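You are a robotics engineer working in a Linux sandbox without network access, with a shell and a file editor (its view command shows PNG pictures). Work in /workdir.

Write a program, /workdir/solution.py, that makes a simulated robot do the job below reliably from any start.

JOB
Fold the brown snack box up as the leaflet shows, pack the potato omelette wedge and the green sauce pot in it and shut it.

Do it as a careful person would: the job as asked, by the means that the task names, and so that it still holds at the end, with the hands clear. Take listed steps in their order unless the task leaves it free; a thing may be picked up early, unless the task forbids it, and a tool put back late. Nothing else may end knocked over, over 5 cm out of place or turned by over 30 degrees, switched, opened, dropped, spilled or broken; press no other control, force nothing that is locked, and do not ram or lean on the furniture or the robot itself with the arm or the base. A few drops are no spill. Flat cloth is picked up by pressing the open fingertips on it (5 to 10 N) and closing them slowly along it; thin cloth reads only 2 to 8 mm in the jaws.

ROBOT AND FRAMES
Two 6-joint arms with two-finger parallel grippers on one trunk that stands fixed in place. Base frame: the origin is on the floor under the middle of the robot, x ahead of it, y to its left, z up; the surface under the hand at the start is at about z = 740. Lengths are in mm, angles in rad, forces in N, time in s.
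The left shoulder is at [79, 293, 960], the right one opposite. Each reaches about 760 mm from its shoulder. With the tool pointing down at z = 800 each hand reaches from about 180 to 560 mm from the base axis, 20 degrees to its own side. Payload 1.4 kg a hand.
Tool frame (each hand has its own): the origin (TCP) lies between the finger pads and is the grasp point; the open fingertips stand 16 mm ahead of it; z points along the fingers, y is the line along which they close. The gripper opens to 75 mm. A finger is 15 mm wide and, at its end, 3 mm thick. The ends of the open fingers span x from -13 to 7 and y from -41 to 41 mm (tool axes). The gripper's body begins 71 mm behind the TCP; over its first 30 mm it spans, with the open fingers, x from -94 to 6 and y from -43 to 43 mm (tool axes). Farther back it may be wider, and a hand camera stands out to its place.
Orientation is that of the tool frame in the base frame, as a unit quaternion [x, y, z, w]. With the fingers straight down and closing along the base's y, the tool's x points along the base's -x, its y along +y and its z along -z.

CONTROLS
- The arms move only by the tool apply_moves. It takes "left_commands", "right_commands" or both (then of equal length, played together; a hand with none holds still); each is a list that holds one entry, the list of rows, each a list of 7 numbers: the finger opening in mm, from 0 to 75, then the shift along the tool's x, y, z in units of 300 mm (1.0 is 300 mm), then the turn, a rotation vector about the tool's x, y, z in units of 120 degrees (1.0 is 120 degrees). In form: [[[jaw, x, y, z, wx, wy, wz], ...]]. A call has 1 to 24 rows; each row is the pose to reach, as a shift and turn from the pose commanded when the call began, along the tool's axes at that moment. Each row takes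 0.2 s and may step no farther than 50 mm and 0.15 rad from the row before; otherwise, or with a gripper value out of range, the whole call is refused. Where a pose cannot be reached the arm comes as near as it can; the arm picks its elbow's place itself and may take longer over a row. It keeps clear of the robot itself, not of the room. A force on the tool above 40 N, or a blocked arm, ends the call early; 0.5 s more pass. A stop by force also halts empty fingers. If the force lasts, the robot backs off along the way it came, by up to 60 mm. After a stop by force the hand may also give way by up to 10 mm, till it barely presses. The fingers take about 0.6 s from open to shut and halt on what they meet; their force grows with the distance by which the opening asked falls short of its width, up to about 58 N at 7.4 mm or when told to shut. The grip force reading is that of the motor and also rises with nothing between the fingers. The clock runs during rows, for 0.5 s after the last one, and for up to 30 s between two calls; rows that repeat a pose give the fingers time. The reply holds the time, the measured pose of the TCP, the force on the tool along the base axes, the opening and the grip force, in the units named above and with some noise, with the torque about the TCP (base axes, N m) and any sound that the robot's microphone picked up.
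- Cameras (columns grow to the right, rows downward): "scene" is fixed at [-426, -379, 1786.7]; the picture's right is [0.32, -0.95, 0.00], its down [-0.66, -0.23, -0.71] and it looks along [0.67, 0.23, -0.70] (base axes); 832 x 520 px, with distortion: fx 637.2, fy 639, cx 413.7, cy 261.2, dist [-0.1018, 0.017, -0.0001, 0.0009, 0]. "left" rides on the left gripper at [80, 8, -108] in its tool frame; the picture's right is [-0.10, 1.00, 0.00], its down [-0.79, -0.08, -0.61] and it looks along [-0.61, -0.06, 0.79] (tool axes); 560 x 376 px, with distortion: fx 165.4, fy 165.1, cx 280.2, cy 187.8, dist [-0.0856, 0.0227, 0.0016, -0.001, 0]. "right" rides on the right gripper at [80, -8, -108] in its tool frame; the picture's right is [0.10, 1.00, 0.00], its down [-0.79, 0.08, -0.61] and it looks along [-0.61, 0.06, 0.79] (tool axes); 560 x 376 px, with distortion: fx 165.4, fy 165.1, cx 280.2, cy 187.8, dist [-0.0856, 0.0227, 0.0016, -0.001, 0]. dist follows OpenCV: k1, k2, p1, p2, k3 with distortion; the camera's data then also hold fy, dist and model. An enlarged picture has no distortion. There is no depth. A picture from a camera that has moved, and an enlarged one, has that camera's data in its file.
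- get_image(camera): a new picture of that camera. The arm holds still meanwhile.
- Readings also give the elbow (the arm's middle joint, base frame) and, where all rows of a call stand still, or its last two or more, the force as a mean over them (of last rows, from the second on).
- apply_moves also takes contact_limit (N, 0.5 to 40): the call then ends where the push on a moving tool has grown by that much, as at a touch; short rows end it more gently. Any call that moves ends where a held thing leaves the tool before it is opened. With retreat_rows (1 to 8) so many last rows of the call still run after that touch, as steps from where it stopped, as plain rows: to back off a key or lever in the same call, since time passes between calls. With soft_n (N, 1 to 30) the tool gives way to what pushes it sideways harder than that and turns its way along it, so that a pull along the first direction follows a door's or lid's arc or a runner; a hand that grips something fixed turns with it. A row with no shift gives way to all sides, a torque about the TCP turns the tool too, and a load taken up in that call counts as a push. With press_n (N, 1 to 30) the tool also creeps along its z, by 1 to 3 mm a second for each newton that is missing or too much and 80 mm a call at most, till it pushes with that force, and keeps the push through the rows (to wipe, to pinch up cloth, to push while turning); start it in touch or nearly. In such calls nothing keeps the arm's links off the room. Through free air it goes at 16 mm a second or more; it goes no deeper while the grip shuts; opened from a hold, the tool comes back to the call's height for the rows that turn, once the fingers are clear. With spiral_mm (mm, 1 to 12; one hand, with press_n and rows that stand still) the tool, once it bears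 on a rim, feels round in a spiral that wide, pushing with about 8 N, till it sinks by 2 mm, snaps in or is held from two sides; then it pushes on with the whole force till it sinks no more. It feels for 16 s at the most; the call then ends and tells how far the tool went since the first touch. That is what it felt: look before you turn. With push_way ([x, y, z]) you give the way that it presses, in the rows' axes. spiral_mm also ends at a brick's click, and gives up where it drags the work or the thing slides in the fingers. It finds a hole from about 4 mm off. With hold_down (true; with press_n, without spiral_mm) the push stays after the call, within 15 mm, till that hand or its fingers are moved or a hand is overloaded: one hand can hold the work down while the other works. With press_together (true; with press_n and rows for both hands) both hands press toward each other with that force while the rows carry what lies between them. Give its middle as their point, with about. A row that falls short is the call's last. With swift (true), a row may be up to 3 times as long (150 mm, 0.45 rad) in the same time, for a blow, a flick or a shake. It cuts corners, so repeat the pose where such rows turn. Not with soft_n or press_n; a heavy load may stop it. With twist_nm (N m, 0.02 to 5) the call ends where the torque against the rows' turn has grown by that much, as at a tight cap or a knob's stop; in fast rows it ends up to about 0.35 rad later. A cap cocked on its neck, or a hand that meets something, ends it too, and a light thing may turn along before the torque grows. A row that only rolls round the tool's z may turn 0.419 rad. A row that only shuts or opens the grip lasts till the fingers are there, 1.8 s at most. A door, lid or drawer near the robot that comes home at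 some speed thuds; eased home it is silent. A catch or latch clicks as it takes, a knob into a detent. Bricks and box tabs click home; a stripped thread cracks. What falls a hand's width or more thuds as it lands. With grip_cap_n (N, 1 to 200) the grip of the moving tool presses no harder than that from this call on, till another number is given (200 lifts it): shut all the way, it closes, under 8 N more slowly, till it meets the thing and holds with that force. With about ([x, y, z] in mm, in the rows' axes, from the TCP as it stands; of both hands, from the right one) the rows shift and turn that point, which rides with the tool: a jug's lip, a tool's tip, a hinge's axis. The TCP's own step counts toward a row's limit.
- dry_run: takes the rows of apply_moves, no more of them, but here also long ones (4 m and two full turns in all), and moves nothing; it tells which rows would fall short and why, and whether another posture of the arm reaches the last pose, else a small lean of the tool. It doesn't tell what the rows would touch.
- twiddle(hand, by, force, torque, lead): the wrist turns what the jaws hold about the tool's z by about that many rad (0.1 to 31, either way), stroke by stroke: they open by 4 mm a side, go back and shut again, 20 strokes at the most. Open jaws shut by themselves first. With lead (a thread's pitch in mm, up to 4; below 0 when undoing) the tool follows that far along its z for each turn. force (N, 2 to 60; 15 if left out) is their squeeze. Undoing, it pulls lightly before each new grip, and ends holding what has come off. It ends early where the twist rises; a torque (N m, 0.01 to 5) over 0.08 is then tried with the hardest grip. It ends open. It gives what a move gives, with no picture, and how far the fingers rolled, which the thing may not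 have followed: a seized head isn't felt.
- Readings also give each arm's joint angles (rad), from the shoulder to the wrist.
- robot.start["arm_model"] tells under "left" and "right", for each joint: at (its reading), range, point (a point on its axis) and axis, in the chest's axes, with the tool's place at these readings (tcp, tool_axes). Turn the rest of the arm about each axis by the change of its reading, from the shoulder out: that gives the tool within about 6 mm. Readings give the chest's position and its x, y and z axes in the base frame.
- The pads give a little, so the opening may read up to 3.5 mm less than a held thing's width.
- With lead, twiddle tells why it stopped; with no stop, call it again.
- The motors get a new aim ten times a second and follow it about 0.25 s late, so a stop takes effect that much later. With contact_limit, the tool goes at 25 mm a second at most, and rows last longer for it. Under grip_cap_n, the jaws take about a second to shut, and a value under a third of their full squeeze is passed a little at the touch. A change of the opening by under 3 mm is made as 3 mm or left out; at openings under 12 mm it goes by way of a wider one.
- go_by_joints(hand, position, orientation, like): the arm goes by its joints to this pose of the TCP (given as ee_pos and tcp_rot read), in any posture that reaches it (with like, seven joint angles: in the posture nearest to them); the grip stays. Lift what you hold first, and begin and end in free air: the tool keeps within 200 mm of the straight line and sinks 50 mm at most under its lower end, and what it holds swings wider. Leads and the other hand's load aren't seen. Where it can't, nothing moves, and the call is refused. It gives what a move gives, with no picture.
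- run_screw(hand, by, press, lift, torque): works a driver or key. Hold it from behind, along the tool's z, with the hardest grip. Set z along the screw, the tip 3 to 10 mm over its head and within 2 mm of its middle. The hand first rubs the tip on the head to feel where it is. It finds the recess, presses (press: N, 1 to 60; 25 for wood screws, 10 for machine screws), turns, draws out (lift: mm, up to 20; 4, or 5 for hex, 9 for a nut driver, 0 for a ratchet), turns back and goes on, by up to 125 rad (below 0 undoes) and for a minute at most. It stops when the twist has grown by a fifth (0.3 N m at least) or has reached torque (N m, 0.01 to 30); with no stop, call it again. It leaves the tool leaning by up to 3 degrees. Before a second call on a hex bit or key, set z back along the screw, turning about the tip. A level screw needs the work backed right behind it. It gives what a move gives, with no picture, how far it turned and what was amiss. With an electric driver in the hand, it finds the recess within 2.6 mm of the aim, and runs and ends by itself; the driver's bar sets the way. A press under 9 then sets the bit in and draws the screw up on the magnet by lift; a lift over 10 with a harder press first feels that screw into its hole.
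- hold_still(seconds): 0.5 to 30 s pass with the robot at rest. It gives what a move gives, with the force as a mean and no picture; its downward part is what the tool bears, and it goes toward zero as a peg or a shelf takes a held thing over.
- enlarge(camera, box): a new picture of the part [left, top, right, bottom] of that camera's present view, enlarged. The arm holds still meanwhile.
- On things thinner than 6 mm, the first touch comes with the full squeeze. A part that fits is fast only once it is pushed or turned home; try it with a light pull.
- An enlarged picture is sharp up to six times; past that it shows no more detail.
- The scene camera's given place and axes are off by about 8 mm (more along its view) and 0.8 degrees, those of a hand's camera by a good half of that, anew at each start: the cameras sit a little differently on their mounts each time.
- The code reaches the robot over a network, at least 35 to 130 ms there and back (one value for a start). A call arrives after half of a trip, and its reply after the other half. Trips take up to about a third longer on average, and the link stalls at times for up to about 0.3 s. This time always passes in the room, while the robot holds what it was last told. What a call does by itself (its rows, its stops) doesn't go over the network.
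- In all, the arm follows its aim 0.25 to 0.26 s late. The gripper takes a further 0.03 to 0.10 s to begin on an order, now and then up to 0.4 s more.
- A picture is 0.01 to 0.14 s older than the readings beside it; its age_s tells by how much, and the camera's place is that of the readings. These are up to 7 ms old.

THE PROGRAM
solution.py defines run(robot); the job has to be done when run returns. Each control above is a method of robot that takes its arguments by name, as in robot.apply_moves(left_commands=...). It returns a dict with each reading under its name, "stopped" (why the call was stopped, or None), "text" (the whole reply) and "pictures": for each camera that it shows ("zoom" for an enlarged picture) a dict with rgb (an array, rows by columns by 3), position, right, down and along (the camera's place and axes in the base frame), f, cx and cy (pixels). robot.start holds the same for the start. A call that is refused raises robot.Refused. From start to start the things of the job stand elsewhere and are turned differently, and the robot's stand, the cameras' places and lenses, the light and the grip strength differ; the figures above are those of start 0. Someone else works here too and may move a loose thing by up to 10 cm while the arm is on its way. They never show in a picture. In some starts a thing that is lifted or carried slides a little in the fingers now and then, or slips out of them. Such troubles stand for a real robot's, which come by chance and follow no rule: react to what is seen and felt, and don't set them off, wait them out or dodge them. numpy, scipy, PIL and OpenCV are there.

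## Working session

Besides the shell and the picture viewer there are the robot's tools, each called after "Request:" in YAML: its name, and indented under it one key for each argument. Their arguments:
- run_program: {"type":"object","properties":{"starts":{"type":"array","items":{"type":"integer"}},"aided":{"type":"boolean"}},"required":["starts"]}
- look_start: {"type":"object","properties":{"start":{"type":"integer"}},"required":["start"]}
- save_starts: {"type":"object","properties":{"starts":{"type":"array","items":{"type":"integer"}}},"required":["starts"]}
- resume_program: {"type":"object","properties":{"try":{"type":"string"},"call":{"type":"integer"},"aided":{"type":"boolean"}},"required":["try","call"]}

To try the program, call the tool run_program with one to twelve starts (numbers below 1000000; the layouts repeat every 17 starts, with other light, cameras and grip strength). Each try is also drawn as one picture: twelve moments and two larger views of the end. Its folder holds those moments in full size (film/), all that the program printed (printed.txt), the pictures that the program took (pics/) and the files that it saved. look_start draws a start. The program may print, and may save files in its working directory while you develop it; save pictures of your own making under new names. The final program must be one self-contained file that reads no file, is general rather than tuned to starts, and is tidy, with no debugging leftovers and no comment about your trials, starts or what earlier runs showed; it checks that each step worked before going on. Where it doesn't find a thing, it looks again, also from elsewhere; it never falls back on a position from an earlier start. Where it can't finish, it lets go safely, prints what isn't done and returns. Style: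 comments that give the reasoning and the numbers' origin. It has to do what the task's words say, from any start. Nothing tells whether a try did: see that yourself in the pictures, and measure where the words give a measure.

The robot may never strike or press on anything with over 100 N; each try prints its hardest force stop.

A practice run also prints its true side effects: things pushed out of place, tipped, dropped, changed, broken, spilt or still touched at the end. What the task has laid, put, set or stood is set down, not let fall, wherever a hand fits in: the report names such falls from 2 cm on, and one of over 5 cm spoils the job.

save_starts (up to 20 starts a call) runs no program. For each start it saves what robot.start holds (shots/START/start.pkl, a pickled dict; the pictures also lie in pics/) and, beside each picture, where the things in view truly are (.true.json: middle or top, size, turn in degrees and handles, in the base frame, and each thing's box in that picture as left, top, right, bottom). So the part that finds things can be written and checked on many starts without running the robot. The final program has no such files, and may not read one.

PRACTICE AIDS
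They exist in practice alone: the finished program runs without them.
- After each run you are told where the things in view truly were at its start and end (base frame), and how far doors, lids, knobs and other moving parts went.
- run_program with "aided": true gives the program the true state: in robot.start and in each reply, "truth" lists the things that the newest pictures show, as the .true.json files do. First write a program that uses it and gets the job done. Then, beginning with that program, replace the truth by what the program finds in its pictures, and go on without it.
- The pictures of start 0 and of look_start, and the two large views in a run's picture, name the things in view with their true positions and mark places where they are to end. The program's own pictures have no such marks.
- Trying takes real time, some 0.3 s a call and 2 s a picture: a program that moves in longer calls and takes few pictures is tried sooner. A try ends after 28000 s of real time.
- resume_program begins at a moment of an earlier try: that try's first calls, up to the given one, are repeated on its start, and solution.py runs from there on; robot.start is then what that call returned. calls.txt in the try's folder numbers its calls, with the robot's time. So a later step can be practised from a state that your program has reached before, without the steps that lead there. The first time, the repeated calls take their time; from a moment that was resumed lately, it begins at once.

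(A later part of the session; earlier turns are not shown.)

Request:
run_program:
  starts: [340001,510003,680005,850006,170012,425015,595016,255000,765004,935013]

```text
start 340001: the program ran to its end; ended at 1166 s after 494 calls; force stops 0; side effects: none; picture: runs/085_start340001/film.png
truly, at the start (base frame, mm): brown snack box middle [312.0, -105.0, 741.0], turned 111.0 degrees; potato omelette wedge middle [568.0, 39.0, 752.0], turned 44.0 degrees; brown snack box inside top [311.0, -106.0, 742.0], turned 111.0 degrees; green sauce pot middle [449.0, 63.0, 752.0], turned -67.0 degrees; brown snack box left side wall middle [353.0, -210.0, 741.0], turned to -0.0 degrees (shut 90.0, open 0.0); brown snack box left ear middle [436.0, -177.0, 741.0], turned to -0.0 degrees (shut 90.0, open 0.0); brown snack box front wall middle [399.0, -71.0, 741.0], turned to -0.0 degrees (shut 90.0, open 0.0); brown snack box wall top middle [430.0, -59.0, 741.0], turned to -0.0 degrees (shut 90.0, open 0.0); brown snack box right ear middle [355.0, 31.0, 741.0], turned to -0.0 degrees (shut 90.0, open 0.0); leaflet middle [477.0, -430.0, 873.0], turned -138.0 degrees; brown snack box back wall middle [226.0, -139.0, 741.0], turned to -0.0 degrees (shut 90.0, open 0.0); brown snack box inner wall middle [461.0, -48.0, 741.0], turned to -0.0 degrees (shut 90.0, open 0.0); brown snack box right side wall middle [272.0, -1.0, 741.0], turned to -0.0 degrees (shut 90.0, open 0.0); brown snack box lid middle [142.0, -171.0, 741.0], turned to -0.0 degrees (shut 90.0, open 0.0)
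truly, at the end (base frame, mm): brown snack box middle [407.0, -14.0, 741.0], turned 154.0 degrees; leaflet middle [477.0, -430.0, 873.0], turned -138.0 degrees; brown snack box back wall middle [380.0, -70.0, 772.0], turned to 91.0 degrees (shut 90.0, open 0.0); brown snack box wall top middle [433.0, 40.0, 803.0], turned to 85.3 degrees (shut 90.0, open 0.0); brown snack box lid middle [405.0, -17.0, 801.0], turned to 91.2 degrees (shut 90.0, open 0.0); brown snack box right side wall middle [334.0, 21.0, 772.0], turned to 89.8 degrees (shut 90.0, open 0.0); brown snack box front wall middle [434.0, 42.0, 772.0], turned to 89.6 degrees (shut 90.0, open 0.0); brown snack box inner wall middle [431.0, 37.0, 773.0], turned to 94.0 degrees (shut 90.0, open 0.0); brown snack box left side wall middle [480.0, -50.0, 772.0], turned to 89.8 degrees (shut 90.0, open 0.0)
truly, parts that move: brown snack box left side wall turns from 90 (shut) to 0 (open) degrees: -0 at the start, -0 to 156.7 on the way, 89.8 at the end; brown snack box left ear turns from 90 (shut) to 0 (open) degrees: -0 at the start, -42 to 155.7 on the way, 89.6 at the end; brown snack box front wall turns from 90 (shut) to 0 (open) degrees: -0 at the start, -0.1 to 90.5 on the way, 89.6 at the end; brown snack box wall top turns from 90 (shut) to 0 (open) degrees: -0 at the start, -0 to 89.5 on the way, 85.3 at the end; brown snack box right ear turns from 90 (shut) to 0 (open) degrees: -0 at the start, -27.5 to 159.5 on the way, 89.6 at the end; brown snack box back wall turns from 90 (shut) to 0 (open) degrees: -0 at the start, -0.2 to 91.5 on the way, 91 at the end; brown snack box inner wall turns from 90 (shut) to 0 (open) degrees: -0 at the start, -0.3 to 140.3 on the way, 94 at the end; brown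 snack box right side wall turns from 90 (shut) to 0 (open) degrees: -0 at the start, -0 to 153.2 on the way, 89.8 at the end
Done.

start 510003: the program ran to its end; ended at 1013 s after 437 calls; force stops 0; side effects: none; picture: runs/085_start510003/film.png
truly, at the start (base frame, mm): brown snack box middle [331.0, -57.0, 741.0], turned 120.0 degrees; potato omelette wedge middle [563.0, -10.0, 752.0], turned 91.0 degrees; brown snack box inside top [330.0, -58.0, 742.0], turned 120.0 degrees; green sauce pot middle [393.0, 93.0, 754.0], turned 102.0 degrees; brown snack box left side wall middle [386.0, -155.0, 741.0], turned to -0.0 degrees (shut 90.0, open 0.0); brown snack box left ear middle [463.0, -110.0, 741.0], turned to -0.0 degrees (shut 90.0, open 0.0); brown snack box back wall middle [250.0, -103.0, 741.0], turned to -0.0 degrees (shut 90.0, open 0.0); brown snack box front wall middle [412.0, -11.0, 741.0], turned to -0.0 degrees (shut 90.0, open 0.0); brown snack box lid middle [172.0, -147.0, 741.0], turned to 0.0 degrees (shut 90.0, open 0.0); brown snack box wall top middle [441.0, 5.0, 741.0], turned to 0.0 degrees (shut 90.0, open 0.0); brown snack box inner wall middle [470.0, 21.0, 741.0], turned to 0.0 degrees (shut 90.0, open 0.0); brown snack box right side wall middle [276.0, 40.0, 741.0], turned to -0.0 degrees (shut 90.0, open 0.0); brown snack box right ear middle [353.0, 84.0, 741.0], turned to -0.0 degrees (shut 90.0, open 0.0); leaflet middle [472.0, -460.0, 873.0], turned -135.0 degrees
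truly, at the end (base frame, mm): brown snack box middle [363.0, -27.0, 741.0], turned 156.0 degrees; brown snack box inside top [362.0, -28.0, 742.0], turned 156.0 degrees; green sauce pot middle [327.0, -18.0, 754.0], turned -45.0 degrees; leaflet middle [472.0, -460.0, 873.0], turned -135.0 degrees; brown snack box back wall middle [338.0, -84.0, 772.0], turned to 91.1 degrees (shut 90.0, open 0.0); brown snack box lid middle [362.0, -29.0, 801.0], turned to 91.1 degrees (shut 90.0, open 0.0); brown snack box wall top middle [387.0, 28.0, 803.0], turned to 91.7 degrees (shut 90.0, open 0.0); brown snack box right ear middle [339.0, 48.0, 772.0], turned to 89.6 degrees (shut 90.0, open 0.0); brown snack box left side wall middle [437.0, -60.0, 772.0], turned to 89.7 degrees (shut 90.0, open 0.0); brown snack box front wall middle [388.0, 30.0, 772.0], turned to 89.6 degrees (shut 90.0, open 0.0); brown snack box inner wall middle [385.0, 25.0, 772.0], turned to 87.6 degrees (shut 90.0, open 0.0); brown snack box lid flap middle [382.0, 18.0, 773.0], turned to 102.8 degrees (shut 90.0, open 0.0); brown snack box right side wall middle [288.0, 5.0, 772.0], turned to 89.7 degrees (shut 90.0, open 0.0)
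truly, parts that move: brown snack box left side wall turns from 90 (shut) to 0 (open) degrees: -0 at the start, -0 to 157.8 on the way, 89.7 at the end; brown snack box left ear turns from 90 (shut) to 0 (open) degrees: -0 at the start, -46.1 to 158.5 on the way, 89.6 at the end; brown snack box back wall turns from 90 (shut) to 0 (open) degrees: -0 at the start, -0.3 to 91.5 on the way, 91.1 at the end; brown snack box front wall turns from 90 (shut) to 0 (open) degrees: -0 at the start, -0.1 to 90.5 on the way, 89.6 at the end; brown snack box lid turns from 90 (shut) to 0 (open) degrees: 0 at the start, -29 to 91.1 on the way, 91.1 at the end; brown snack box wall top turns from 90 (shut) to 0 (open) degrees: 0 at the start, -0.5 to 94.3 on the way, 91.7 at the end; brown snack box inner wall turns from 90 (shut) to 0 (open) degrees: 0 at the start, 0 to 139.8 on the way, 87.6 at the end; brown snack box right side wall turns from 90 (shut) to 0 (open) degrees: -0 at the start, -0 to 154.9 on the way, 89.7 at the end
Done.

start 680005: the program ran to its end; ended at 954 s after 398 calls; force stops 0; side effects: none; picture: runs/085_start680005/film.png
truly, at the start (base frame, mm): brown snack box middle [435.0, -148.0, 741.0], turned 105.0 degrees; potato omelette wedge middle [709.0, -65.0, 752.0], turned -150.0 degrees; brown snack box inside top [433.0, -149.0, 742.0], turned 105.0 degrees; green sauce pot middle [635.0, 186.0, 752.0], turned 120.0 degrees; brown snack box lid middle [258.0, -195.0, 741.0], turned to -0.0 degrees (shut 90.0, open 0.0); brown snack box back wall middle [344.0, -172.0, 741.0], turned to -0.0 degrees (shut 90.0, open 0.0); brown snack box lid flap middle [176.0, -217.0, 741.0], turned to 0.0 degrees (shut 90.0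, open 0.0); brown snack box right side wall middle [406.0, -40.0, 741.0], turned to -0.0 degrees (shut 90.0, open 0.0); brown snack box left side wall middle [463.0, -257.0, 741.0], turned to -0.0 degrees (shut 90.0, open 0.0); brown snack box front wall middle [525.0, -124.0, 741.0], turned to -0.0 degrees (shut 90.0, open 0.0); brown snack box right ear middle [492.0, -17.0, 741.0], turned to -0.0 degrees (shut 90.0, open 0.0); brown snack box left ear middle [549.0, -233.0, 741.0], turned to -0.0 degrees (shut 90.0, open 0.0); brown snack box wall top middle [557.0, -116.0, 741.0], turned to -0.0 degrees (shut 90.0, open 0.0); brown snack box inner wall middle [589.0, -107.0, 741.0], turned to -0.0 degrees (shut 90.0, open 0.0); leaflet middle [614.0, -383.0, 873.0], turned -147.0 degrees
truly, at the end (base frame, mm): brown snack box middle [391.0, -57.0, 741.0], turned 156.0 degrees; brown snack box back wall middle [366.0, -113.0, 772.0], turned to 91.1 degrees (shut 90.0, open 0.0); brown snack box lid middle [390.0, -59.0, 799.0], turned to 92.8 degrees (shut 90.0, open 0.0); brown snack box left side wall middle [465.0, -90.0, 772.0], turned to 89.8 degrees (shut 90.0, open 0.0); leaflet middle [614.0, -383.0, 873.0], turned -147.0 degrees; brown snack box right side wall middle [317.0, -23.0, 772.0], turned to 89.8 degrees (shut 90.0, open 0.0); brown snack box wall top middle [416.0, -2.0, 803.0], turned to 83.3 degrees (shut 90.0, open 0.0); brown snack box inner wall middle [415.0, -5.0, 773.0], turned to 96.0 degrees (shut 90.0, open 0.0); brown snack box front wall middle [417.0, 0.0, 772.0], turned to 89.6 degrees (shut 90.0, open 0.0)
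truly, parts that move: brown snack box lid turns from 90 (shut) to 0 (open) degrees: -0 at the start, -28.6 to 92.8 on the way, 92.8 at the end; brown snack box back wall turns from 90 (shut) to 0 (open) degrees: -0 at the start, -0.5 to 91.5 on the way, 91.1 at the end; brown snack box lid flap turns from 90 (shut) to 0 (open) degrees: 0 at the start, 0 to 172 on the way, 102.7 at the end; brown snack box right side wall turns from 90 (shut) to 0 (open) degrees: -0 at the start, -0 to 150.3 on the way, 89.8 at the end; brown snack box left side wall turns from 90 (shut) to 0 (open) degrees: -0 at the start, -0 to 156.1 on the way, 89.8 at the end; brown snack box front wall turns from 90 (shut) to 0 (open) degrees: -0 at the start, -0 to 90.5 on the way, 89.6 at the end; brown snack box right ear turns from 90 (shut) to 0 (open) degrees: -0 at the start, -21.1 to 163.6 on the way, 89.6 at the end; brown snack box left ear turns from 90 (shut) to 0 (open) degrees: -0 at the start, -39.3 to 156.6 on the way, 89.6 at the end
Done.

start 850006: the program ran to its end; ended at 1088 s after 448 calls; force stops 0; side effects: none; picture: runs/085_start850006/film.png
truly, at the start (base frame, mm): brown snack box middle [437.0, -133.0, 741.0], turned 168.0 degrees; potato omelette wedge middle [724.0, 82.0, 752.0], turned -63.0 degrees; brown snack box inside top [437.0, -134.0, 742.0], turned 168.0 degrees; green sauce pot middle [688.0, -61.0, 752.0], turned -23.0 degrees; brown snack box right side wall middle [327.0, -110.0, 741.0], turned to -0.0 degrees (shut 90.0, open 0.0); brown snack box back wall middle [418.0, -224.0, 741.0], turned to -0.0 degrees (shut 90.0, open 0.0); brown snack box right ear middle [346.0, -23.0, 741.0], turned to -0.0 degrees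 (shut 90.0, open 0.0); brown snack box lid middle [400.0, -311.0, 741.0], turned to -0.0 degrees (shut 90.0, open 0.0); brown snack box front wall middle [456.0, -41.0, 741.0], turned to -0.0 degrees (shut 90.0, open 0.0); brown snack box wall top middle [463.0, -9.0, 741.0], turned to -0.0 degrees (shut 90.0, open 0.0); brown snack box left side wall middle [547.0, -155.0, 741.0], turned to -0.0 degrees (shut 90.0, open 0.0); brown snack box inner wall middle [470.0, 24.0, 741.0], turned to -0.0 degrees (shut 90.0, open 0.0); brown snack box lid flap middle [383.0, -395.0, 741.0], turned to 0.0 degrees (shut 90.0, open 0.0); brown snack box left ear middle [565.0, -68.0, 741.0], turned to -0.0 degrees (shut 90.0, open 0.0)
truly, at the end (base frame, mm): brown snack box middle [405.0, -57.0, 741.0], turned 163.0 degrees; brown snack box back wall middle [386.0, -116.0, 772.0], turned to 91.1 degrees (shut 90.0, open 0.0); brown snack box lid middle [404.0, -60.0, 802.0], turned to 90.3 degrees (shut 90.0, open 0.0); brown snack box right side wall middle [327.0, -33.0, 772.0], turned to 89.9 degrees (shut 90.0, open 0.0); brown snack box left side wall middle [482.0, -82.0, 772.0], turned to 89.9 degrees (shut 90.0, open 0.0); brown snack box wall top middle [423.0, 0.0, 803.0], turned to 92.3 degrees (shut 90.0, open 0.0); brown snack box inner wall middle [422.0, -3.0, 772.0], turned to 87.1 degrees (shut 90.0, open 0.0); brown snack box front wall middle [423.0, 2.0, 772.0], turned to 89.5 degrees (shut 90.0, open 0.0)
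truly, parts that move: brown snack box right side wall turns from 90 (shut) to 0 (open) degrees: -0 at the start, -0 to 152.6 on the way, 89.9 at the end; brown snack box back wall turns from 90 (shut) to 0 (open) degrees: -0 at the start, -0.6 to 91.4 on the way, 91.1 at the end; brown snack box right ear turns from 90 (shut) to 0 (open) degrees: -0 at the start, -27.5 to 162.4 on the way, 89.6 at the end; brown snack box lid turns from 90 (shut) to 0 (open) degrees: -0 at the start, -29.5 to 90.3 on the way, 90.3 at the end; brown snack box front wall turns from 90 (shut) to 0 (open) degrees: -0 at the start, -0.2 to 90.4 on the way, 89.5 at the end; brown snack box wall top turns from 90 (shut) to 0 (open) degrees: -0 at the start, -0.6 to 96.3 on the way, 92.3 at the end; brown snack box left side wall turns from 90 (shut) to 0 (open) degrees: -0 at the start, -0 to 155.3 on the way, 89.9 at the end; brown snack box inner wall turns from 90 (shut) to 0 (open) degrees: -0 at the start, -0 to 132.1 on the way, 87.1 at the end
pack wedge: the wedge had to be drawn nearer first
Done.

start 170012: the program ran to its end; ended at 1213 s after 481 calls; force stops 0; side effects: none; picture: runs/085_start170012/film.png
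truly, at the start (base frame, mm): brown snack box middle [257.0, -149.0, 741.0], turned 101.0 degrees; potato omelette wedge middle [612.0, 33.0, 752.0], turned 178.0 degrees; brown snack box inside top [256.0, -149.0, 742.0], turned 101.0 degrees; green sauce pot middle [342.0, 97.0, 752.0], turned -95.0 degrees; brown snack box left side wall middle [279.0, -259.0, 741.0], turned to -0.0 degrees (shut 90.0, open 0.0); brown snack box left ear middle [366.0, -242.0, 741.0], turned to -0.0 degrees (shut 90.0, open 0.0); brown snack box front wall middle [349.0, -132.0, 741.0], turned to -0.0 degrees (shut 90.0, open 0.0); brown snack box wall top middle [382.0, -125.0, 741.0], turned to -0.0 degrees (shut 90.0, open 0.0); leaflet middle [510.0, -362.0, 873.0], turned -118.0 degrees; brown snack box inner wall middle [414.0, -119.0, 741.0], turned to -0.0 degrees (shut 90.0, open 0.0); brown snack box back wall middle [166.0, -167.0, 741.0], turned to -0.0 degrees (shut 90.0, open 0.0); brown snack box right side wall middle [236.0, -39.0, 741.0], turned to -0.0 degrees (shut 90.0, open 0.0); brown snack box right ear middle [324.0, -23.0, 741.0], turned to -0.0 degrees (shut 90.0, open 0.0)
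truly, at the end (base frame, mm): brown snack box middle [321.0, 6.0, 741.0], turned 159.0 degrees; brown snack box inside top [320.0, 5.0, 742.0], turned 159.0 degrees; leaflet middle [510.0, -362.0, 873.0], turned -118.0 degrees; brown snack box wall top middle [342.0, 62.0, 803.0], turned to 84.2 degrees (shut 90.0, open 0.0); brown snack box front wall middle [343.0, 64.0, 772.0], turned to 89.5 degrees (shut 90.0, open 0.0); brown snack box back wall middle [299.0, -51.0, 772.0], turned to 91.1 degrees (shut 90.0, open 0.0); brown snack box inner wall middle [341.0, 60.0, 773.0], turned to 95.1 degrees (shut 90.0, open 0.0); brown snack box lid flap middle [338.0, 53.0, 776.0], turned to 102.8 degrees (shut 90.0, open 0.0); brown snack box lid middle [320.0, 4.0, 802.0], turned to 89.6 degrees (shut 90.0, open 0.0); brown snack box right side wall middle [245.0, 35.0, 772.0], turned to 89.7 degrees (shut 90.0, open 0.0); brown snack box left side wall middle [396.0, -23.0, 772.0], turned to 89.8 degrees (shut 90.0, open 0.0)
truly, parts that move: brown snack box left side wall turns from 90 (shut) to 0 (open) degrees: -0 at the start, -0 to 157.9 on the way, 89.8 at the end; brown snack box left ear turns from 90 (shut) to 0 (open) degrees: -0 at the start, -47.3 to 156.8 on the way, 89.6 at the end; brown snack box front wall turns from 90 (shut) to 0 (open) degrees: -0 at the start, -0.1 to 90.5 on the way, 89.5 at the end; brown snack box wall top turns from 90 (shut) to 0 (open) degrees: -0 at the start, -0.3 to 88.8 on the way, 84.2 at the end; brown snack box inner wall turns from 90 (shut) to 0 (open) degrees: -0 at the start, -0.1 to 141.2 on the way, 95.1 at the end; brown snack box back wall turns from 90 (shut) to 0 (open) degrees: -0 at the start, -0.8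 to 91.5 on the way, 91.1 at the end; brown snack box right side wall turns from 90 (shut) to 0 (open) degrees: -0 at the start, -0 to 153.4 on the way, 89.7 at the end; brown snack box right ear turns from 90 (shut) to 0 (open) degrees: -0 at the start, -27.5 to 162.2 on the way, 89.6 at the end
Done.

start 425015: the program ran to its end; ended at 953 s after 418 calls; force stops 0; side effects: none; picture: runs/085_start425015/film.png
truly, at the start (base frame, mm): brown snack box middle [378.0, -58.0, 741.0], turned 154.0 degrees; potato omelette wedge middle [494.0, 197.0, 752.0], turned 100.0 degrees; brown snack box inside top [377.0, -59.0, 742.0], turned 154.0 degrees; green sauce pot middle [610.0, -80.0, 752.0], turned 157.0 degrees; brown snack box back wall middle [336.0, -142.0, 741.0], turned to -0.0 degrees (shut 90.0, open 0.0); brown snack box lid middle [297.0, -222.0, 741.0], turned to -0.0 degrees (shut 90.0, open 0.0); brown snack box right side wall middle [277.0, -9.0, 741.0], turned to -0.0 degrees (shut 90.0, open 0.0); brown snack box lid flap middle [259.0, -298.0, 741.0], turned to 0.0 degrees (shut 90.0, open 0.0); brown snack box left side wall middle [478.0, -108.0, 741.0], turned to -0.0 degrees (shut 90.0, open 0.0); brown snack box front wall middle [419.0, 25.0, 741.0], turned to -0.0 degrees (shut 90.0, open 0.0); brown snack box right ear middle [317.0, 71.0, 741.0], turned to -0.0 degrees (shut 90.0, open 0.0); brown snack box wall top middle [434.0, 55.0, 741.0], turned to -0.0 degrees (shut 90.0, open 0.0); brown snack box left ear middle [517.0, -28.0, 741.0], turned to -0.0 degrees (shut 90.0, open 0.0); leaflet middle [475.0, -439.0, 873.0], turned -132.0 degrees; brown snack box inner wall middle [448.0, 85.0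, 741.0], turned to -0.0 degrees (shut 90.0, open 0.0)
truly, at the end (base frame, mm): brown snack box middle [309.0, -25.0, 741.0], turned 174.0 degrees; brown snack box inside top [309.0, -27.0, 742.0], turned 174.0 degrees; leaflet middle [475.0, -439.0, 873.0], turned -132.0 degrees; brown snack box back wall middle [302.0, -87.0, 772.0], turned to 91.1 degrees (shut 90.0, open 0.0); brown snack box wall top middle [315.0, 34.0, 803.0], turned to 84.7 degrees (shut 90.0, open 0.0); brown snack box lid middle [309.0, -28.0, 799.0], turned to 93.0 degrees (shut 90.0, open 0.0); brown snack box front wall middle [316.0, 37.0, 772.0], turned to 89.6 degrees (shut 90.0, open 0.0); brown snack box right ear middle [264.0, 40.0, 772.0], turned to 89.6 degrees (shut 90.0, open 0.0); brown snack box inner wall middle [315.0, 31.0, 773.0], turned to 94.6 degrees (shut 90.0, open 0.0); brown snack box left side wall middle [389.0, -34.0, 772.0], turned to 89.9 degrees (shut 90.0, open 0.0); brown snack box lid flap middle [314.0, 22.0, 769.0], turned to 102.8 degrees (shut 90.0, open 0.0); brown snack box right side wall middle [228.0, -17.0, 772.0], turned to 89.8 degrees (shut 90.0, open 0.0)
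truly, parts that move: brown snack box back wall turns from 90 (shut) to 0 (open) degrees: -0 at the start, -0.5 to 91.5 on the way, 91.1 at the end; brown snack box lid turns from 90 (shut) to 0 (open) degrees: -0 at the start, -28.9 to 93 on the way, 93 at the end; brown snack box right side wall turns from 90 (shut) to 0 (open) degrees: -0 at the start, -0 to 153.6 on the way, 89.8 at the end; brown snack box lid flap turns from 90 (shut) to 0 (open) degrees: 0 at the start, 0 to 172 on the way, 102.8 at the end; brown snack box left side wall turns from 90 (shut) to 0 (open) degrees: -0 at the start, -0 to 155.6 on the way, 89.9 at the end; brown snack box front wall turns from 90 (shut) to 0 (open) degrees: -0 at the start, -0.1 to 90.5 on the way, 89.6 at the end; brown snack box right ear turns from 90 (shut) to 0 (open) degrees: -0 at the start, -28.1 to 161.6 on the way, 89.6 at the end; brown snack box wall top turns from 90 (shut) to 0 (open) degrees: -0 at the start, -0.7 to 89.2 on the way, 84.7 at the end
pack wedge: the wedge is not where it was
Done.

start 595016: the program ran to its end; ended at 1091 s after 450 calls; force stops 0; side effects: none; picture: runs/085_start595016/film.png
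truly, at the start (base frame, mm): brown snack box middle [454.0, -51.0, 741.0], turned 165.0 degrees; potato omelette wedge middle [543.0, 170.0, 752.0], turned -49.0 degrees; brown snack box inside top [454.0, -53.0, 742.0], turned 165.0 degrees; green sauce pot middle [644.0, 100.0, 752.0], turned -161.0 degrees; brown snack box lid flap middle [383.0, -310.0, 741.0], turned to 0.0 degrees (shut 90.0, open 0.0); brown snack box lid middle [406.0, -228.0, 741.0], turned to -0.0 degrees (shut 90.0, open 0.0); leaflet middle [599.0, -357.0, 873.0], turned -139.0 degrees; brown snack box back wall middle [429.0, -141.0, 741.0], turned to -0.0 degrees (shut 90.0, open 0.0)
truly, at the end (base frame, mm): brown snack box middle [393.0, -48.0, 741.0], turned 155.0 degrees; brown snack box back wall middle [367.0, -104.0, 772.0], turned to 91.1 degrees (shut 90.0, open 0.0); brown snack box lid middle [392.0, -50.0, 803.0], turned to 89.4 degrees (shut 90.0, open 0.0); leaflet middle [599.0, -357.0, 873.0], turned -139.0 degrees; brown snack box left side wall middle [467.0, -82.0, 772.0], turned to 89.7 degrees (shut 90.0, open 0.0); brown snack box right side wall middle [319.0, -14.0, 772.0], turned to 89.7 degrees (shut 90.0, open 0.0); brown snack box wall top middle [418.0, 7.0, 803.0], turned to 90.3 degrees (shut 90.0, open 0.0); brown snack box front wall middle [419.0, 9.0, 772.0], turned to 89.5 degrees (shut 90.0, open 0.0); brown snack box lid flap middle [414.0, -2.0, 776.0], turned to 102.8 degrees (shut 90.0, open 0.0)
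truly, parts that move: brown snack box lid flap turns from 90 (shut) to 0 (open) degrees: 0 at the start, 0 to 172 on the way, 102.8 at the end; brown snack box lid turns from 90 (shut) to 0 (open) degrees: -0 at the start, -28.5 to 89.4 on the way, 89.4 at the end; brown snack box back wall turns from 90 (shut) to 0 (open) degrees: -0 at the start, -0.3 to 91.4 on the way, 91.1 at the end; brown snack box right ear turns from 90 (shut) to 0 (open) degrees: -0 at the start, -27.5 to 164.4 on the way, 89.6 at the end; brown snack box inner wall turns from 90 (shut) to 0 (open) degrees: -0 at the start, -0.3 to 140.2 on the way, 89 at the end; brown snack box wall top turns from 90 (shut) to 0 (open) degrees: -0 at the start, -0 to 93.9 on the way, 90.3 at the end; brown snack box right side wall turns from 90 (shut) to 0 (open) degrees: -0 at the start, -0 to 153.1 on the way, 89.7 at the end; brown snack box front wall turns from 90 (shut) to 0 (open) degrees: -0 at the start, -0.1 to 90.5 on the way, 89.5 at the end
Done.

start 255000: the program ran to its end; ended at 1222 s after 513 calls; force stops 1, the hardest at 40 N; side effects: none; picture: runs/085_start255000/film.png
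truly, at the start (base frame, mm): brown snack box middle [408.0, -17.0, 741.0], turned 139.0 degrees; potato omelette wedge middle [696.0, 27.0, 752.0], turned -152.0 degrees; brown snack box inside top [407.0, -18.0, 742.0], turned 139.0 degrees; green sauce pot middle [537.0, 131.0, 754.0], turned 98.0 degrees; brown snack box lid middle [288.0, -156.0, 741.0], turned to 0.0 degrees (shut 90.0, open 0.0); brown snack box back wall middle [347.0, -88.0, 741.0], turned to -0.0 degrees (shut 90.0, open 0.0); brown snack box lid flap middle [233.0, -220.0, 741.0], turned to 0.0 degrees (shut 90.0, open 0.0); brown snack box left side wall middle [493.0, -90.0, 741.0], turned to -0.0 degrees (shut 90.0, open 0.0); brown snack box right side wall middle [323.0, 56.0, 741.0], turned to -0.0 degrees (shut 90.0, open 0.0); brown snack box front wall middle [468.0, 54.0, 741.0], turned to -0.0 degrees (shut 90.0, open 0.0); brown snack box left ear middle [550.0, -22.0, 741.0], turned to -0.0 degrees (shut 90.0, open 0.0); brown snack box right ear middle [381.0, 123.0, 741.0], turned to -0.0 degrees (shut 90.0, open 0.0); brown snack box wall top middle [490.0, 79.0, 741.0], turned to -0.0 degrees (shut 90.0, open 0.0); leaflet middle [520.0, -425.0, 873.0], turned -129.0 degrees; brown snack box inner wall middle [512.0, 104.0, 741.0], turned to -0.0 degrees (shut 90.0, open 0.0)
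truly, at the end (base frame, mm): leaflet middle [520.0, -425.0, 873.0], turned -129.0 degrees; brown snack box back wall middle [373.0, -81.0, 772.0], turned to 91.1 degrees (shut 90.0, open 0.0); brown snack box lid middle [398.0, -27.0, 800.0], turned to 92.1 degrees (shut 90.0, open 0.0); brown snack box wall top middle [424.0, 29.0, 803.0], turned to 91.1 degrees (shut 90.0, open 0.0); brown snack box right side wall middle [325.0, 9.0, 772.0], turned to 90.2 degrees (shut 90.0, open 0.0); brown snack box left side wall middle [472.0, -59.0, 772.0], turned to 89.8 degrees (shut 90.0, open 0.0); brown snack box front wall middle [425.0, 32.0, 772.0], turned to 89.6 degrees (shut 90.0, open 0.0); brown snack box inner wall middle [423.0, 27.0, 772.0], turned to 88.2 degrees (shut 90.0, open 0.0); brown snack box lid flap middle [419.0, 19.0, 771.0], turned to 102.7 degrees (shut 90.0, open 0.0)
truly, parts that move: brown snack box lid turns from 90 (shut) to 0 (open) degrees: 0 at the start, -29 to 92.1 on the way, 92.1 at the end; brown snack box back wall turns from 90 (shut) to 0 (open) degrees: -0 at the start, -0.6 to 91.4 on the way, 91.1 at the end; brown snack box lid flap turns from 90 (shut) to 0 (open) degrees: 0 at the start, 0 to 172 on the way, 102.7 at the end; brown snack box left side wall turns from 90 (shut) to 0 (open) degrees: -0 at the start, -0 to 155.3 on the way, 89.8 at the end; brown snack box right side wall turns from 90 (shut) to 0 (open) degrees: -0 at the start, -0 to 153.1 on the way, 90.2 at the end; brown snack box front wall turns from 90 (shut) to 0 (open) degrees: -0 at the start, -0.1 to 90.5 on the way, 89.6 at the end; brown snack box left ear turns from 90 (shut) to 0 (open) degrees: -0 at the start, -36 to 153.4 on the way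, 89.6 at the end; brown snack box right ear turns from 90 (shut) to 0 (open) degrees: -0 at the start, -27.5 to 162.6 on the way, 89.6 at the end
lift wall+: a move fell short (stopped in row 12 (right hand): the force on the tool passed its limit at 40 N (the readings are from after the stop))
pack wedge: the wedge had to be drawn nearer first
Done.

start 765004: the program ran to its end; ended at 1164 s after 496 calls; force stops 0; side effects: none; picture: runs/085_start765004/film.png
truly, at the start (base frame, mm): brown snack box middle [399.0, -251.0, 741.0], turned 132.0 degrees; potato omelette wedge middle [595.0, -5.0, 752.0], turned -109.0 degrees; brown snack box inside top [398.0, -251.0, 742.0], turned 132.0 degrees; green sauce pot middle [416.0, 73.0, 752.0], turned 107.0 degrees; brown snack box back wall middle [330.0, -313.0, 741.0], turned to -0.0 degrees (shut 90.0, open 0.0); brown snack box left side wall middle [474.0, -334.0, 741.0], turned to -0.0 degrees (shut 90.0, open 0.0); brown snack box right side wall middle [325.0, -167.0, 741.0], turned to -0.0 degrees (shut 90.0, open 0.0); brown snack box front wall middle [469.0, -188.0, 741.0], turned to -0.0 degrees (shut 90.0, open 0.0); brown snack box lid middle [263.0, -372.0, 741.0], turned to -0.0 degrees (shut 90.0, open 0.0); brown snack box wall top middle [494.0, -166.0, 741.0], turned to -0.0 degrees (shut 90.0, open 0.0); brown snack box left ear middle [540.0, -275.0, 741.0], turned to -0.0 degrees (shut 90.0, open 0.0); brown snack box right ear middle [391.0, -108.0, 741.0], turned to -0.0 degrees (shut 90.0, open 0.0); brown snack box inner wall middle [518.0, -144.0, 741.0], turned to -0.0 degrees (shut 90.0, open 0.0); leaflet middle [626.0, -415.0, 873.0], turned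 -136.0 degrees; brown snack box lid flap middle [200.0, -429.0, 741.0], turned to 0.0 degrees (shut 90.0, open 0.0)
truly, at the end (base frame, mm): brown snack box middle [395.0, -54.0, 741.0], turned 156.0 degrees; brown snack box inside top [394.0, -55.0, 742.0], turned 156.0 degrees; green sauce pot middle [355.0, -41.0, 754.0], turned -159.0 degrees; brown snack box back wall middle [370.0, -110.0, 772.0], turned to 91.0 degrees (shut 90.0, open 0.0); brown snack box lid middle [394.0, -56.0, 801.0], turned to 90.8 degrees (shut 90.0, open 0.0); brown snack box left side wall middle [469.0, -88.0, 772.0], turned to 89.7 degrees (shut 90.0, open 0.0); brown snack box right side wall middle [321.0, -21.0, 772.0], turned to 89.7 degrees (shut 90.0, open 0.0); leaflet middle [626.0, -415.0, 873.0], turned -136.0 degrees; brown snack box right ear middle [372.0, 22.0, 772.0], turned to 89.6 degrees (shut 90.0, open 0.0); brown snack box wall top middle [420.0, 1.0, 803.0], turned to 89.7 degrees (shut 90.0, open 0.0); brown snack box lid flap middle [415.0, -9.0, 773.0], turned to 102.8 degrees (shut 90.0, open 0.0); brown snack box inner wall middle [418.0, -2.0, 772.0], turned to 89.6 degrees (shut 90.0, open 0.0); brown snack box front wall middle [421.0, 3.0, 772.0], turned to 89.6 degrees (shut 90.0, open 0.0)
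truly, parts that move: brown snack box back wall turns from 90 (shut) to 0 (open) degrees: -0 at the start, -0.5 to 91.5 on the way, 91 at the end; brown snack box left side wall turns from 90 (shut) to 0 (open) degrees: -0 at the start, -0 to 154.4 on the way, 89.7 at the end; brown snack box right side wall turns from 90 (shut) to 0 (open) degrees: -0 at the start, -0 to 150.2 on the way, 89.7 at the end; brown snack box front wall turns from 90 (shut) to 0 (open) degrees: -0 at the start, -0.1 to 90.5 on the way, 89.6 at the end; brown snack box lid turns from 90 (shut) to 0 (open) degrees: -0 at the start, -29.2 to 90.8 on the way, 90.8 at the end; brown snack box wall top turns from 90 (shut) to 0 (open) degrees: -0 at the start, -0 to 92.9 on the way, 89.7 at the end; brown snack box left ear turns from 90 (shut) to 0 (open) degrees: -0 at the start, -31.6 to 157.8 on the way, 89.6 at the end; brown snack box right ear turns from 90 (shut) to 0 (open) degrees: -0 at the start, -20.8 to 161.3 on the way, 89.6 at the end
Done.

start 935013: the program ran to its end; ended at 1034 s after 447 calls; force stops 0; side effects: none; picture: runs/085_start935013/film.png
truly, at the start (base frame, mm): brown snack box middle [340.0, -86.0, 741.0], turned 136.0 degrees; potato omelette wedge middle [528.0, 88.0, 752.0], turned 19.0 degrees; brown snack box inside top [339.0, -87.0, 742.0], turned 136.0 degrees; green sauce pot middle [706.0, 96.0, 752.0], turned 118.0 degrees; brown snack box right ear middle [322.0, 55.0, 741.0], turned to -0.0 degrees (shut 90.0, open 0.0); brown snack box right side wall middle [259.0, -8.0, 741.0], turned to -0.0 degrees (shut 90.0, open 0.0); brown snack box back wall middle [274.0, -153.0, 741.0], turned to -0.0 degrees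 (shut 90.0, open 0.0); brown snack box wall top middle [428.0, 4.0, 741.0], turned to -0.0 degrees (shut 90.0, open 0.0); brown snack box inner wall middle [451.0, 28.0, 741.0], turned to -0.0 degrees (shut 90.0, open 0.0); brown snack box front wall middle [405.0, -20.0, 741.0], turned to -0.0 degrees (shut 90.0, open 0.0); brown snack box lid middle [212.0, -217.0, 741.0], turned to -0.0 degrees (shut 90.0, open 0.0); brown snack box left side wall middle [420.0, -165.0, 741.0], turned to -0.0 degrees (shut 90.0, open 0.0); brown snack box left ear middle [482.0, -101.0, 741.0], turned to -0.0 degrees (shut 90.0, open 0.0); brown snack box lid flap middle [152.0, -278.0, 741.0], turned to 0.0 degrees (shut 90.0, open 0.0); leaflet middle [439.0, -477.0, 873.0], turned -156.0 degrees
truly, at the end (base frame, mm): brown snack box middle [403.0, -15.0, 741.0], turned 158.0 degrees; leaflet middle [439.0, -477.0, 873.0], turned -156.0 degrees; brown snack box back wall middle [380.0, -72.0, 772.0], turned to 91.1 degrees (shut 90.0, open 0.0); brown snack box wall top middle [426.0, 40.0, 803.0], turned to 87.0 degrees (shut 90.0, open 0.0); brown snack box lid middle [402.0, -17.0, 802.0], turned to 89.7 degrees (shut 90.0, open 0.0); brown snack box front wall middle [427.0, 42.0, 772.0], turned to 89.5 degrees (shut 90.0, open 0.0); brown snack box right side wall middle [328.0, 16.0, 772.0], turned to 90.0 degrees (shut 90.0, open 0.0); brown snack box inner wall middle [425.0, 38.0, 773.0], turned to 92.3 degrees (shut 90.0, open 0.0); brown snack box left side wall middle [478.0, -46.0, 772.0], turned to 90.0 degrees (shut 90.0, open 0.0)
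truly, parts that move: brown snack box right ear turns from 90 (shut) to 0 (open) degrees: -0 at the start, -27.6 to 161.7 on the way, 89.6 at the end; brown snack box right side wall turns from 90 (shut) to 0 (open) degrees: -0 at the start, -0 to 153.4 on the way, 90 at the end; brown snack box back wall turns from 90 (shut) to 0 (open) degrees: -0 at the start, -0.6 to 91.5 on the way, 91.1 at the end; brown snack box wall top turns from 90 (shut) to 0 (open) degrees: -0 at the start, -0.2 to 90.7 on the way, 87 at the end; brown snack box inner wall turns from 90 (shut) to 0 (open) degrees: -0 at the start, -0 to 141.6 on the way, 92.3 at the end; brown snack box front wall turns from 90 (shut) to 0 (open) degrees: -0 at the start, -0.1 to 90.5 on the way, 89.5 at the end; brown snack box lid turns from 90 (shut) to 0 (open) degrees: -0 at the start, -28.8 to 89.7 on the way, 89.7 at the end; brown snack box left side wall turns from 90 (shut) to 0 (open) degrees: -0 at the start, -0 to 161.8 on the way, 90 at the end
Done.
```

```bash
cd /workdir; cmp solution.py final_084.py && echo same; python - <<'E'
import glob,cv2,numpy as np
tiles=[]
for r in sorted(glob.glob('runs/085_*')):
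    P=sorted(p for p in glob.glob(r+'/pics/*.png') if 'scene' not in p)
    for p in P[-12:-9]:
        im=cv2.resize(cv2.imread(p)[:230,90:470],(304,184),interpolation=cv2.INTER_AREA)
        cv2.putText(im,r.split('start')[1]+' '+p.split('/')[-1][:-4],(4,178),0,.5,(0,0,255),1); tiles.append(im)
cv2.imwrite('v.png',np.vstack([np.hstack(tiles[i:i+6]) for i in range(0,30,6)]))
tiles=[]
for r in ('085_start340001','085_start850006','085_start935013','084_start184','084_start208'):
    P=sorted(p for p in glob.glob(f'runs/{r}/pics/*.png') if 'scene' not in p)
    for p in P[-5:]:
        im=cv2.resize(cv2.imread(p),(364,244),interpolation=cv2.INTER_AREA)
        cv2.putText(im,r.split('start')[1]+' '+p.split('/')[-1][:-4],(4,238),0,.5,(0,0,255),1); tiles.append(im)
cv2.imwrite('v2.png',np.vstack([np.hstack(tiles[i:i+5]) for i in range(0,25,5)]))
E
```

```text
same
```

View /workdir/v.png

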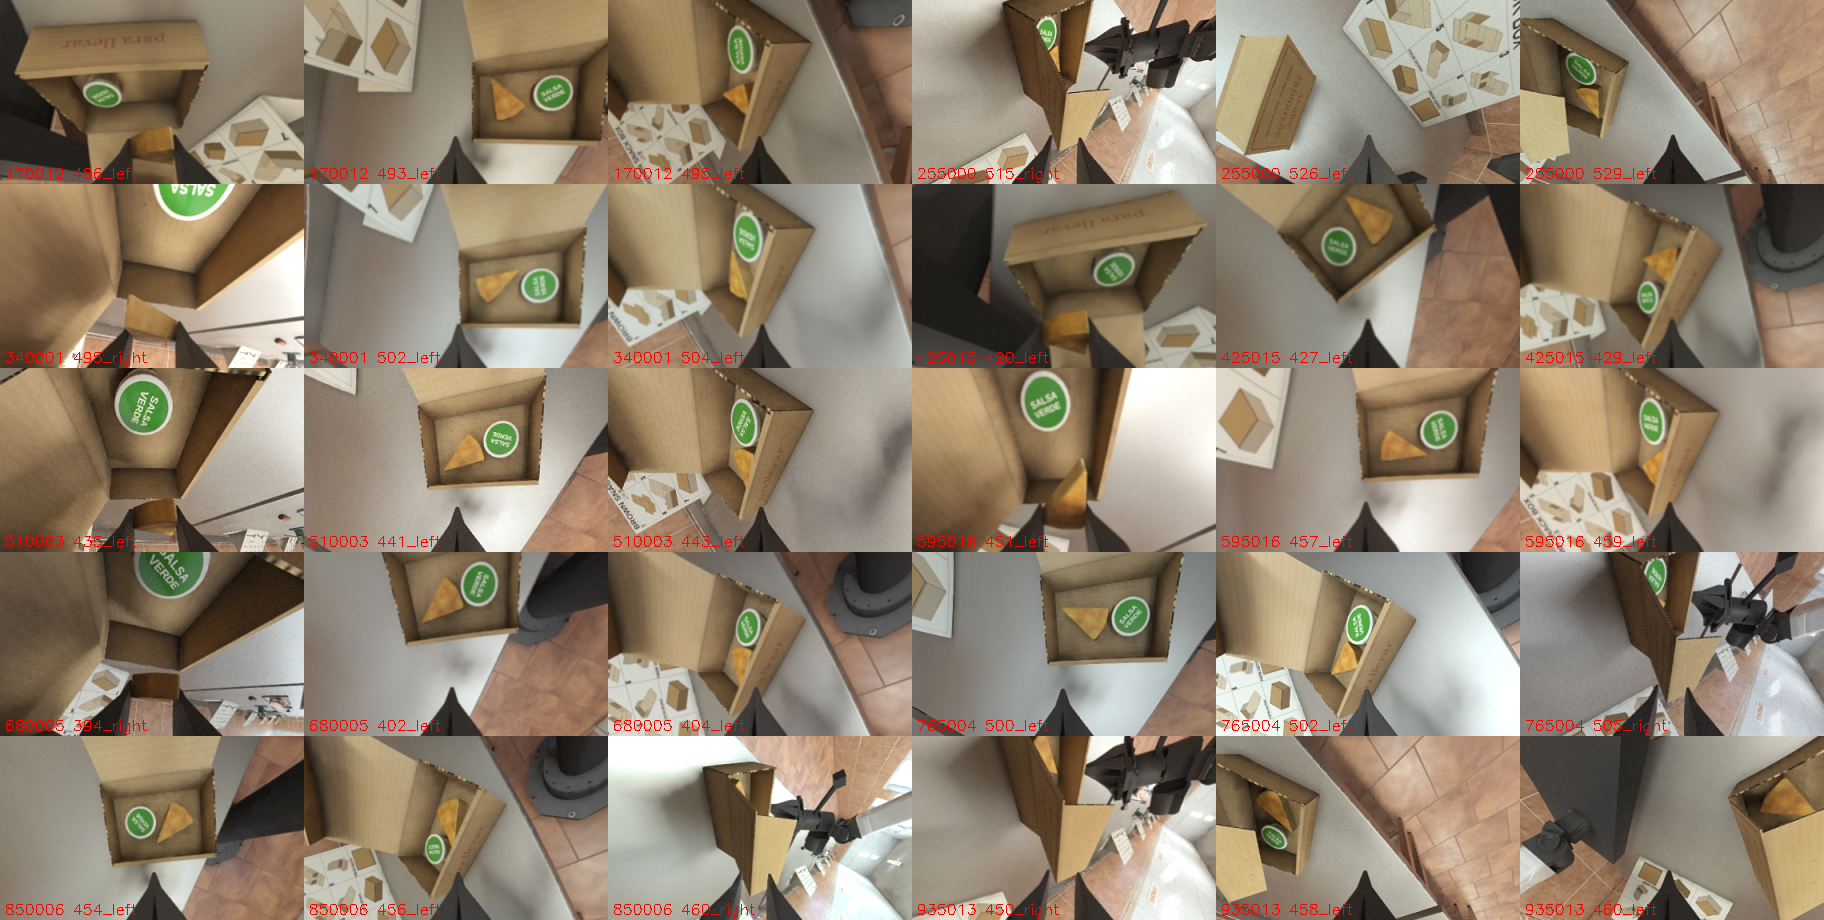

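View /workdir/v2.png

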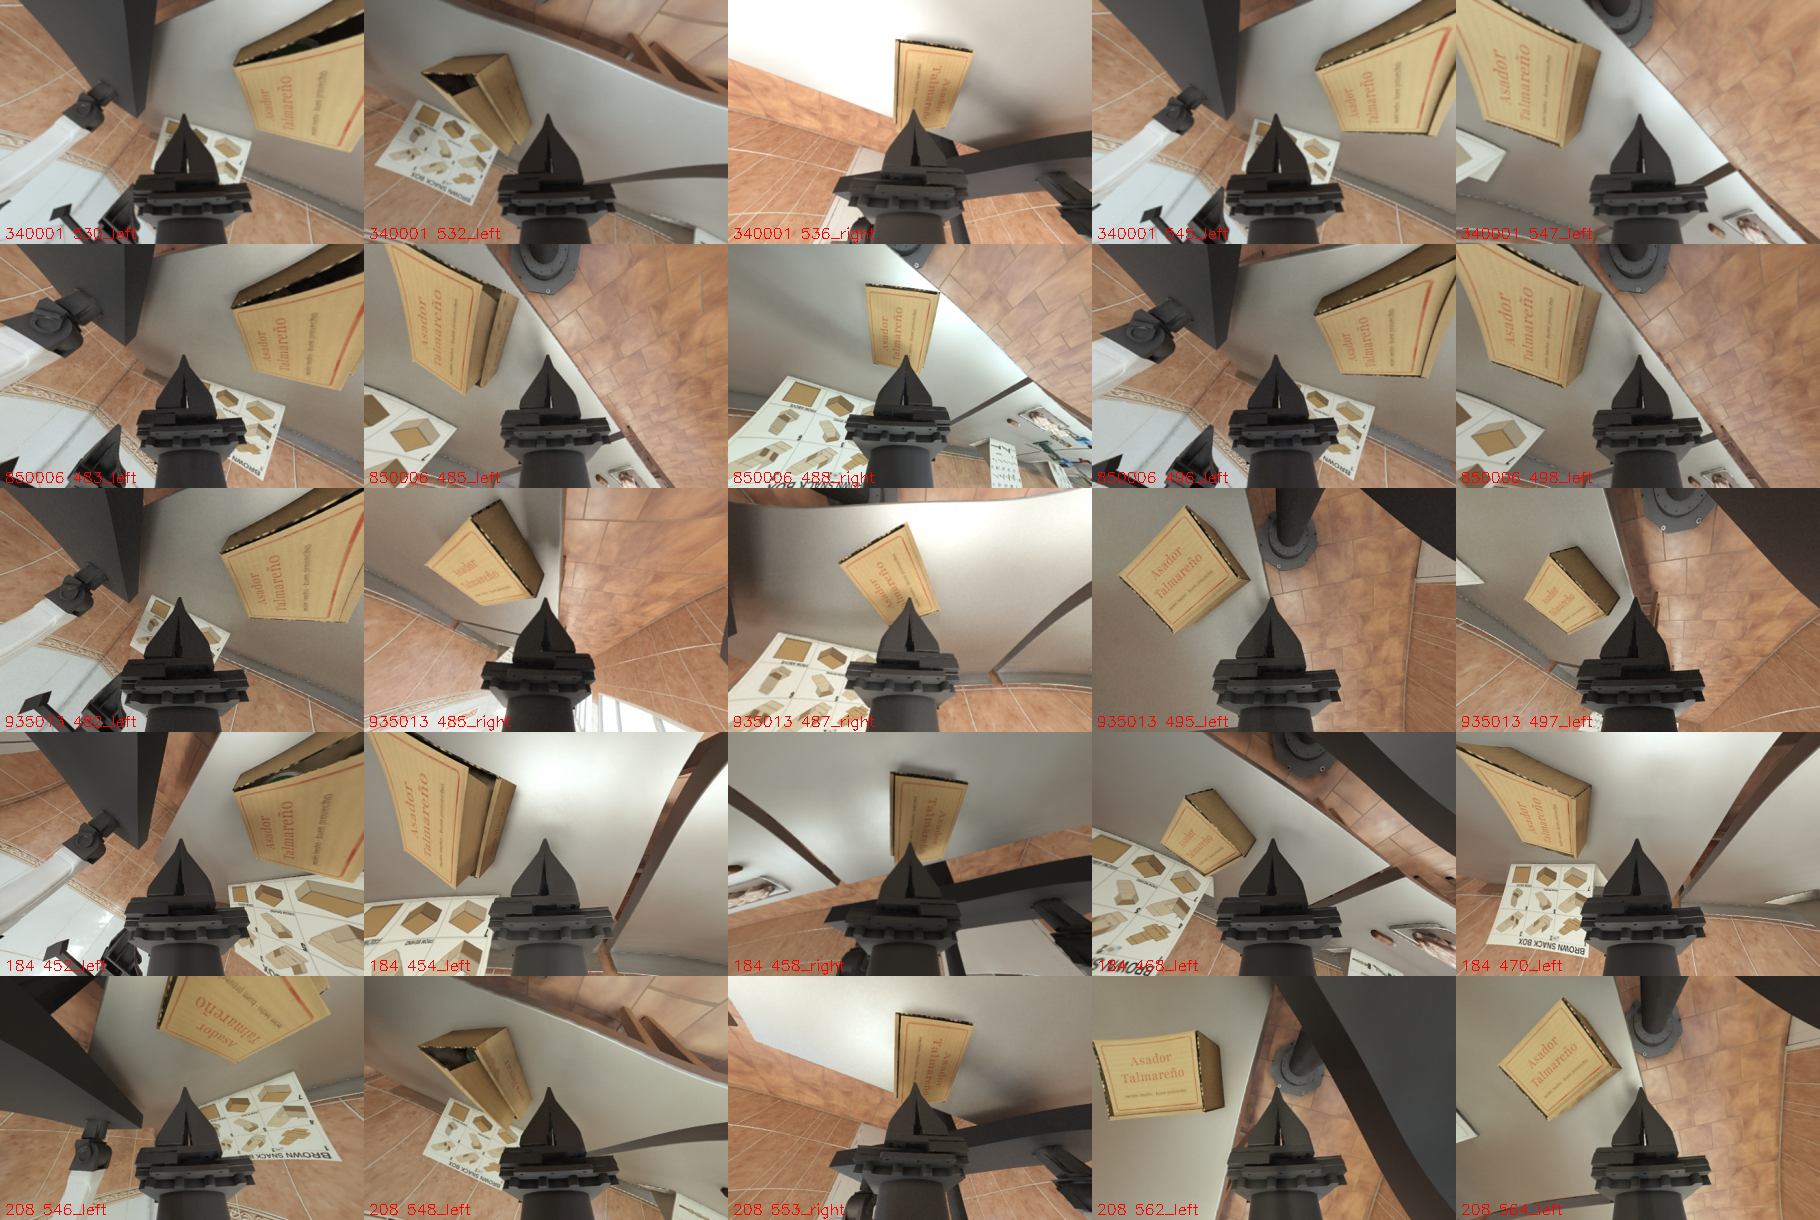

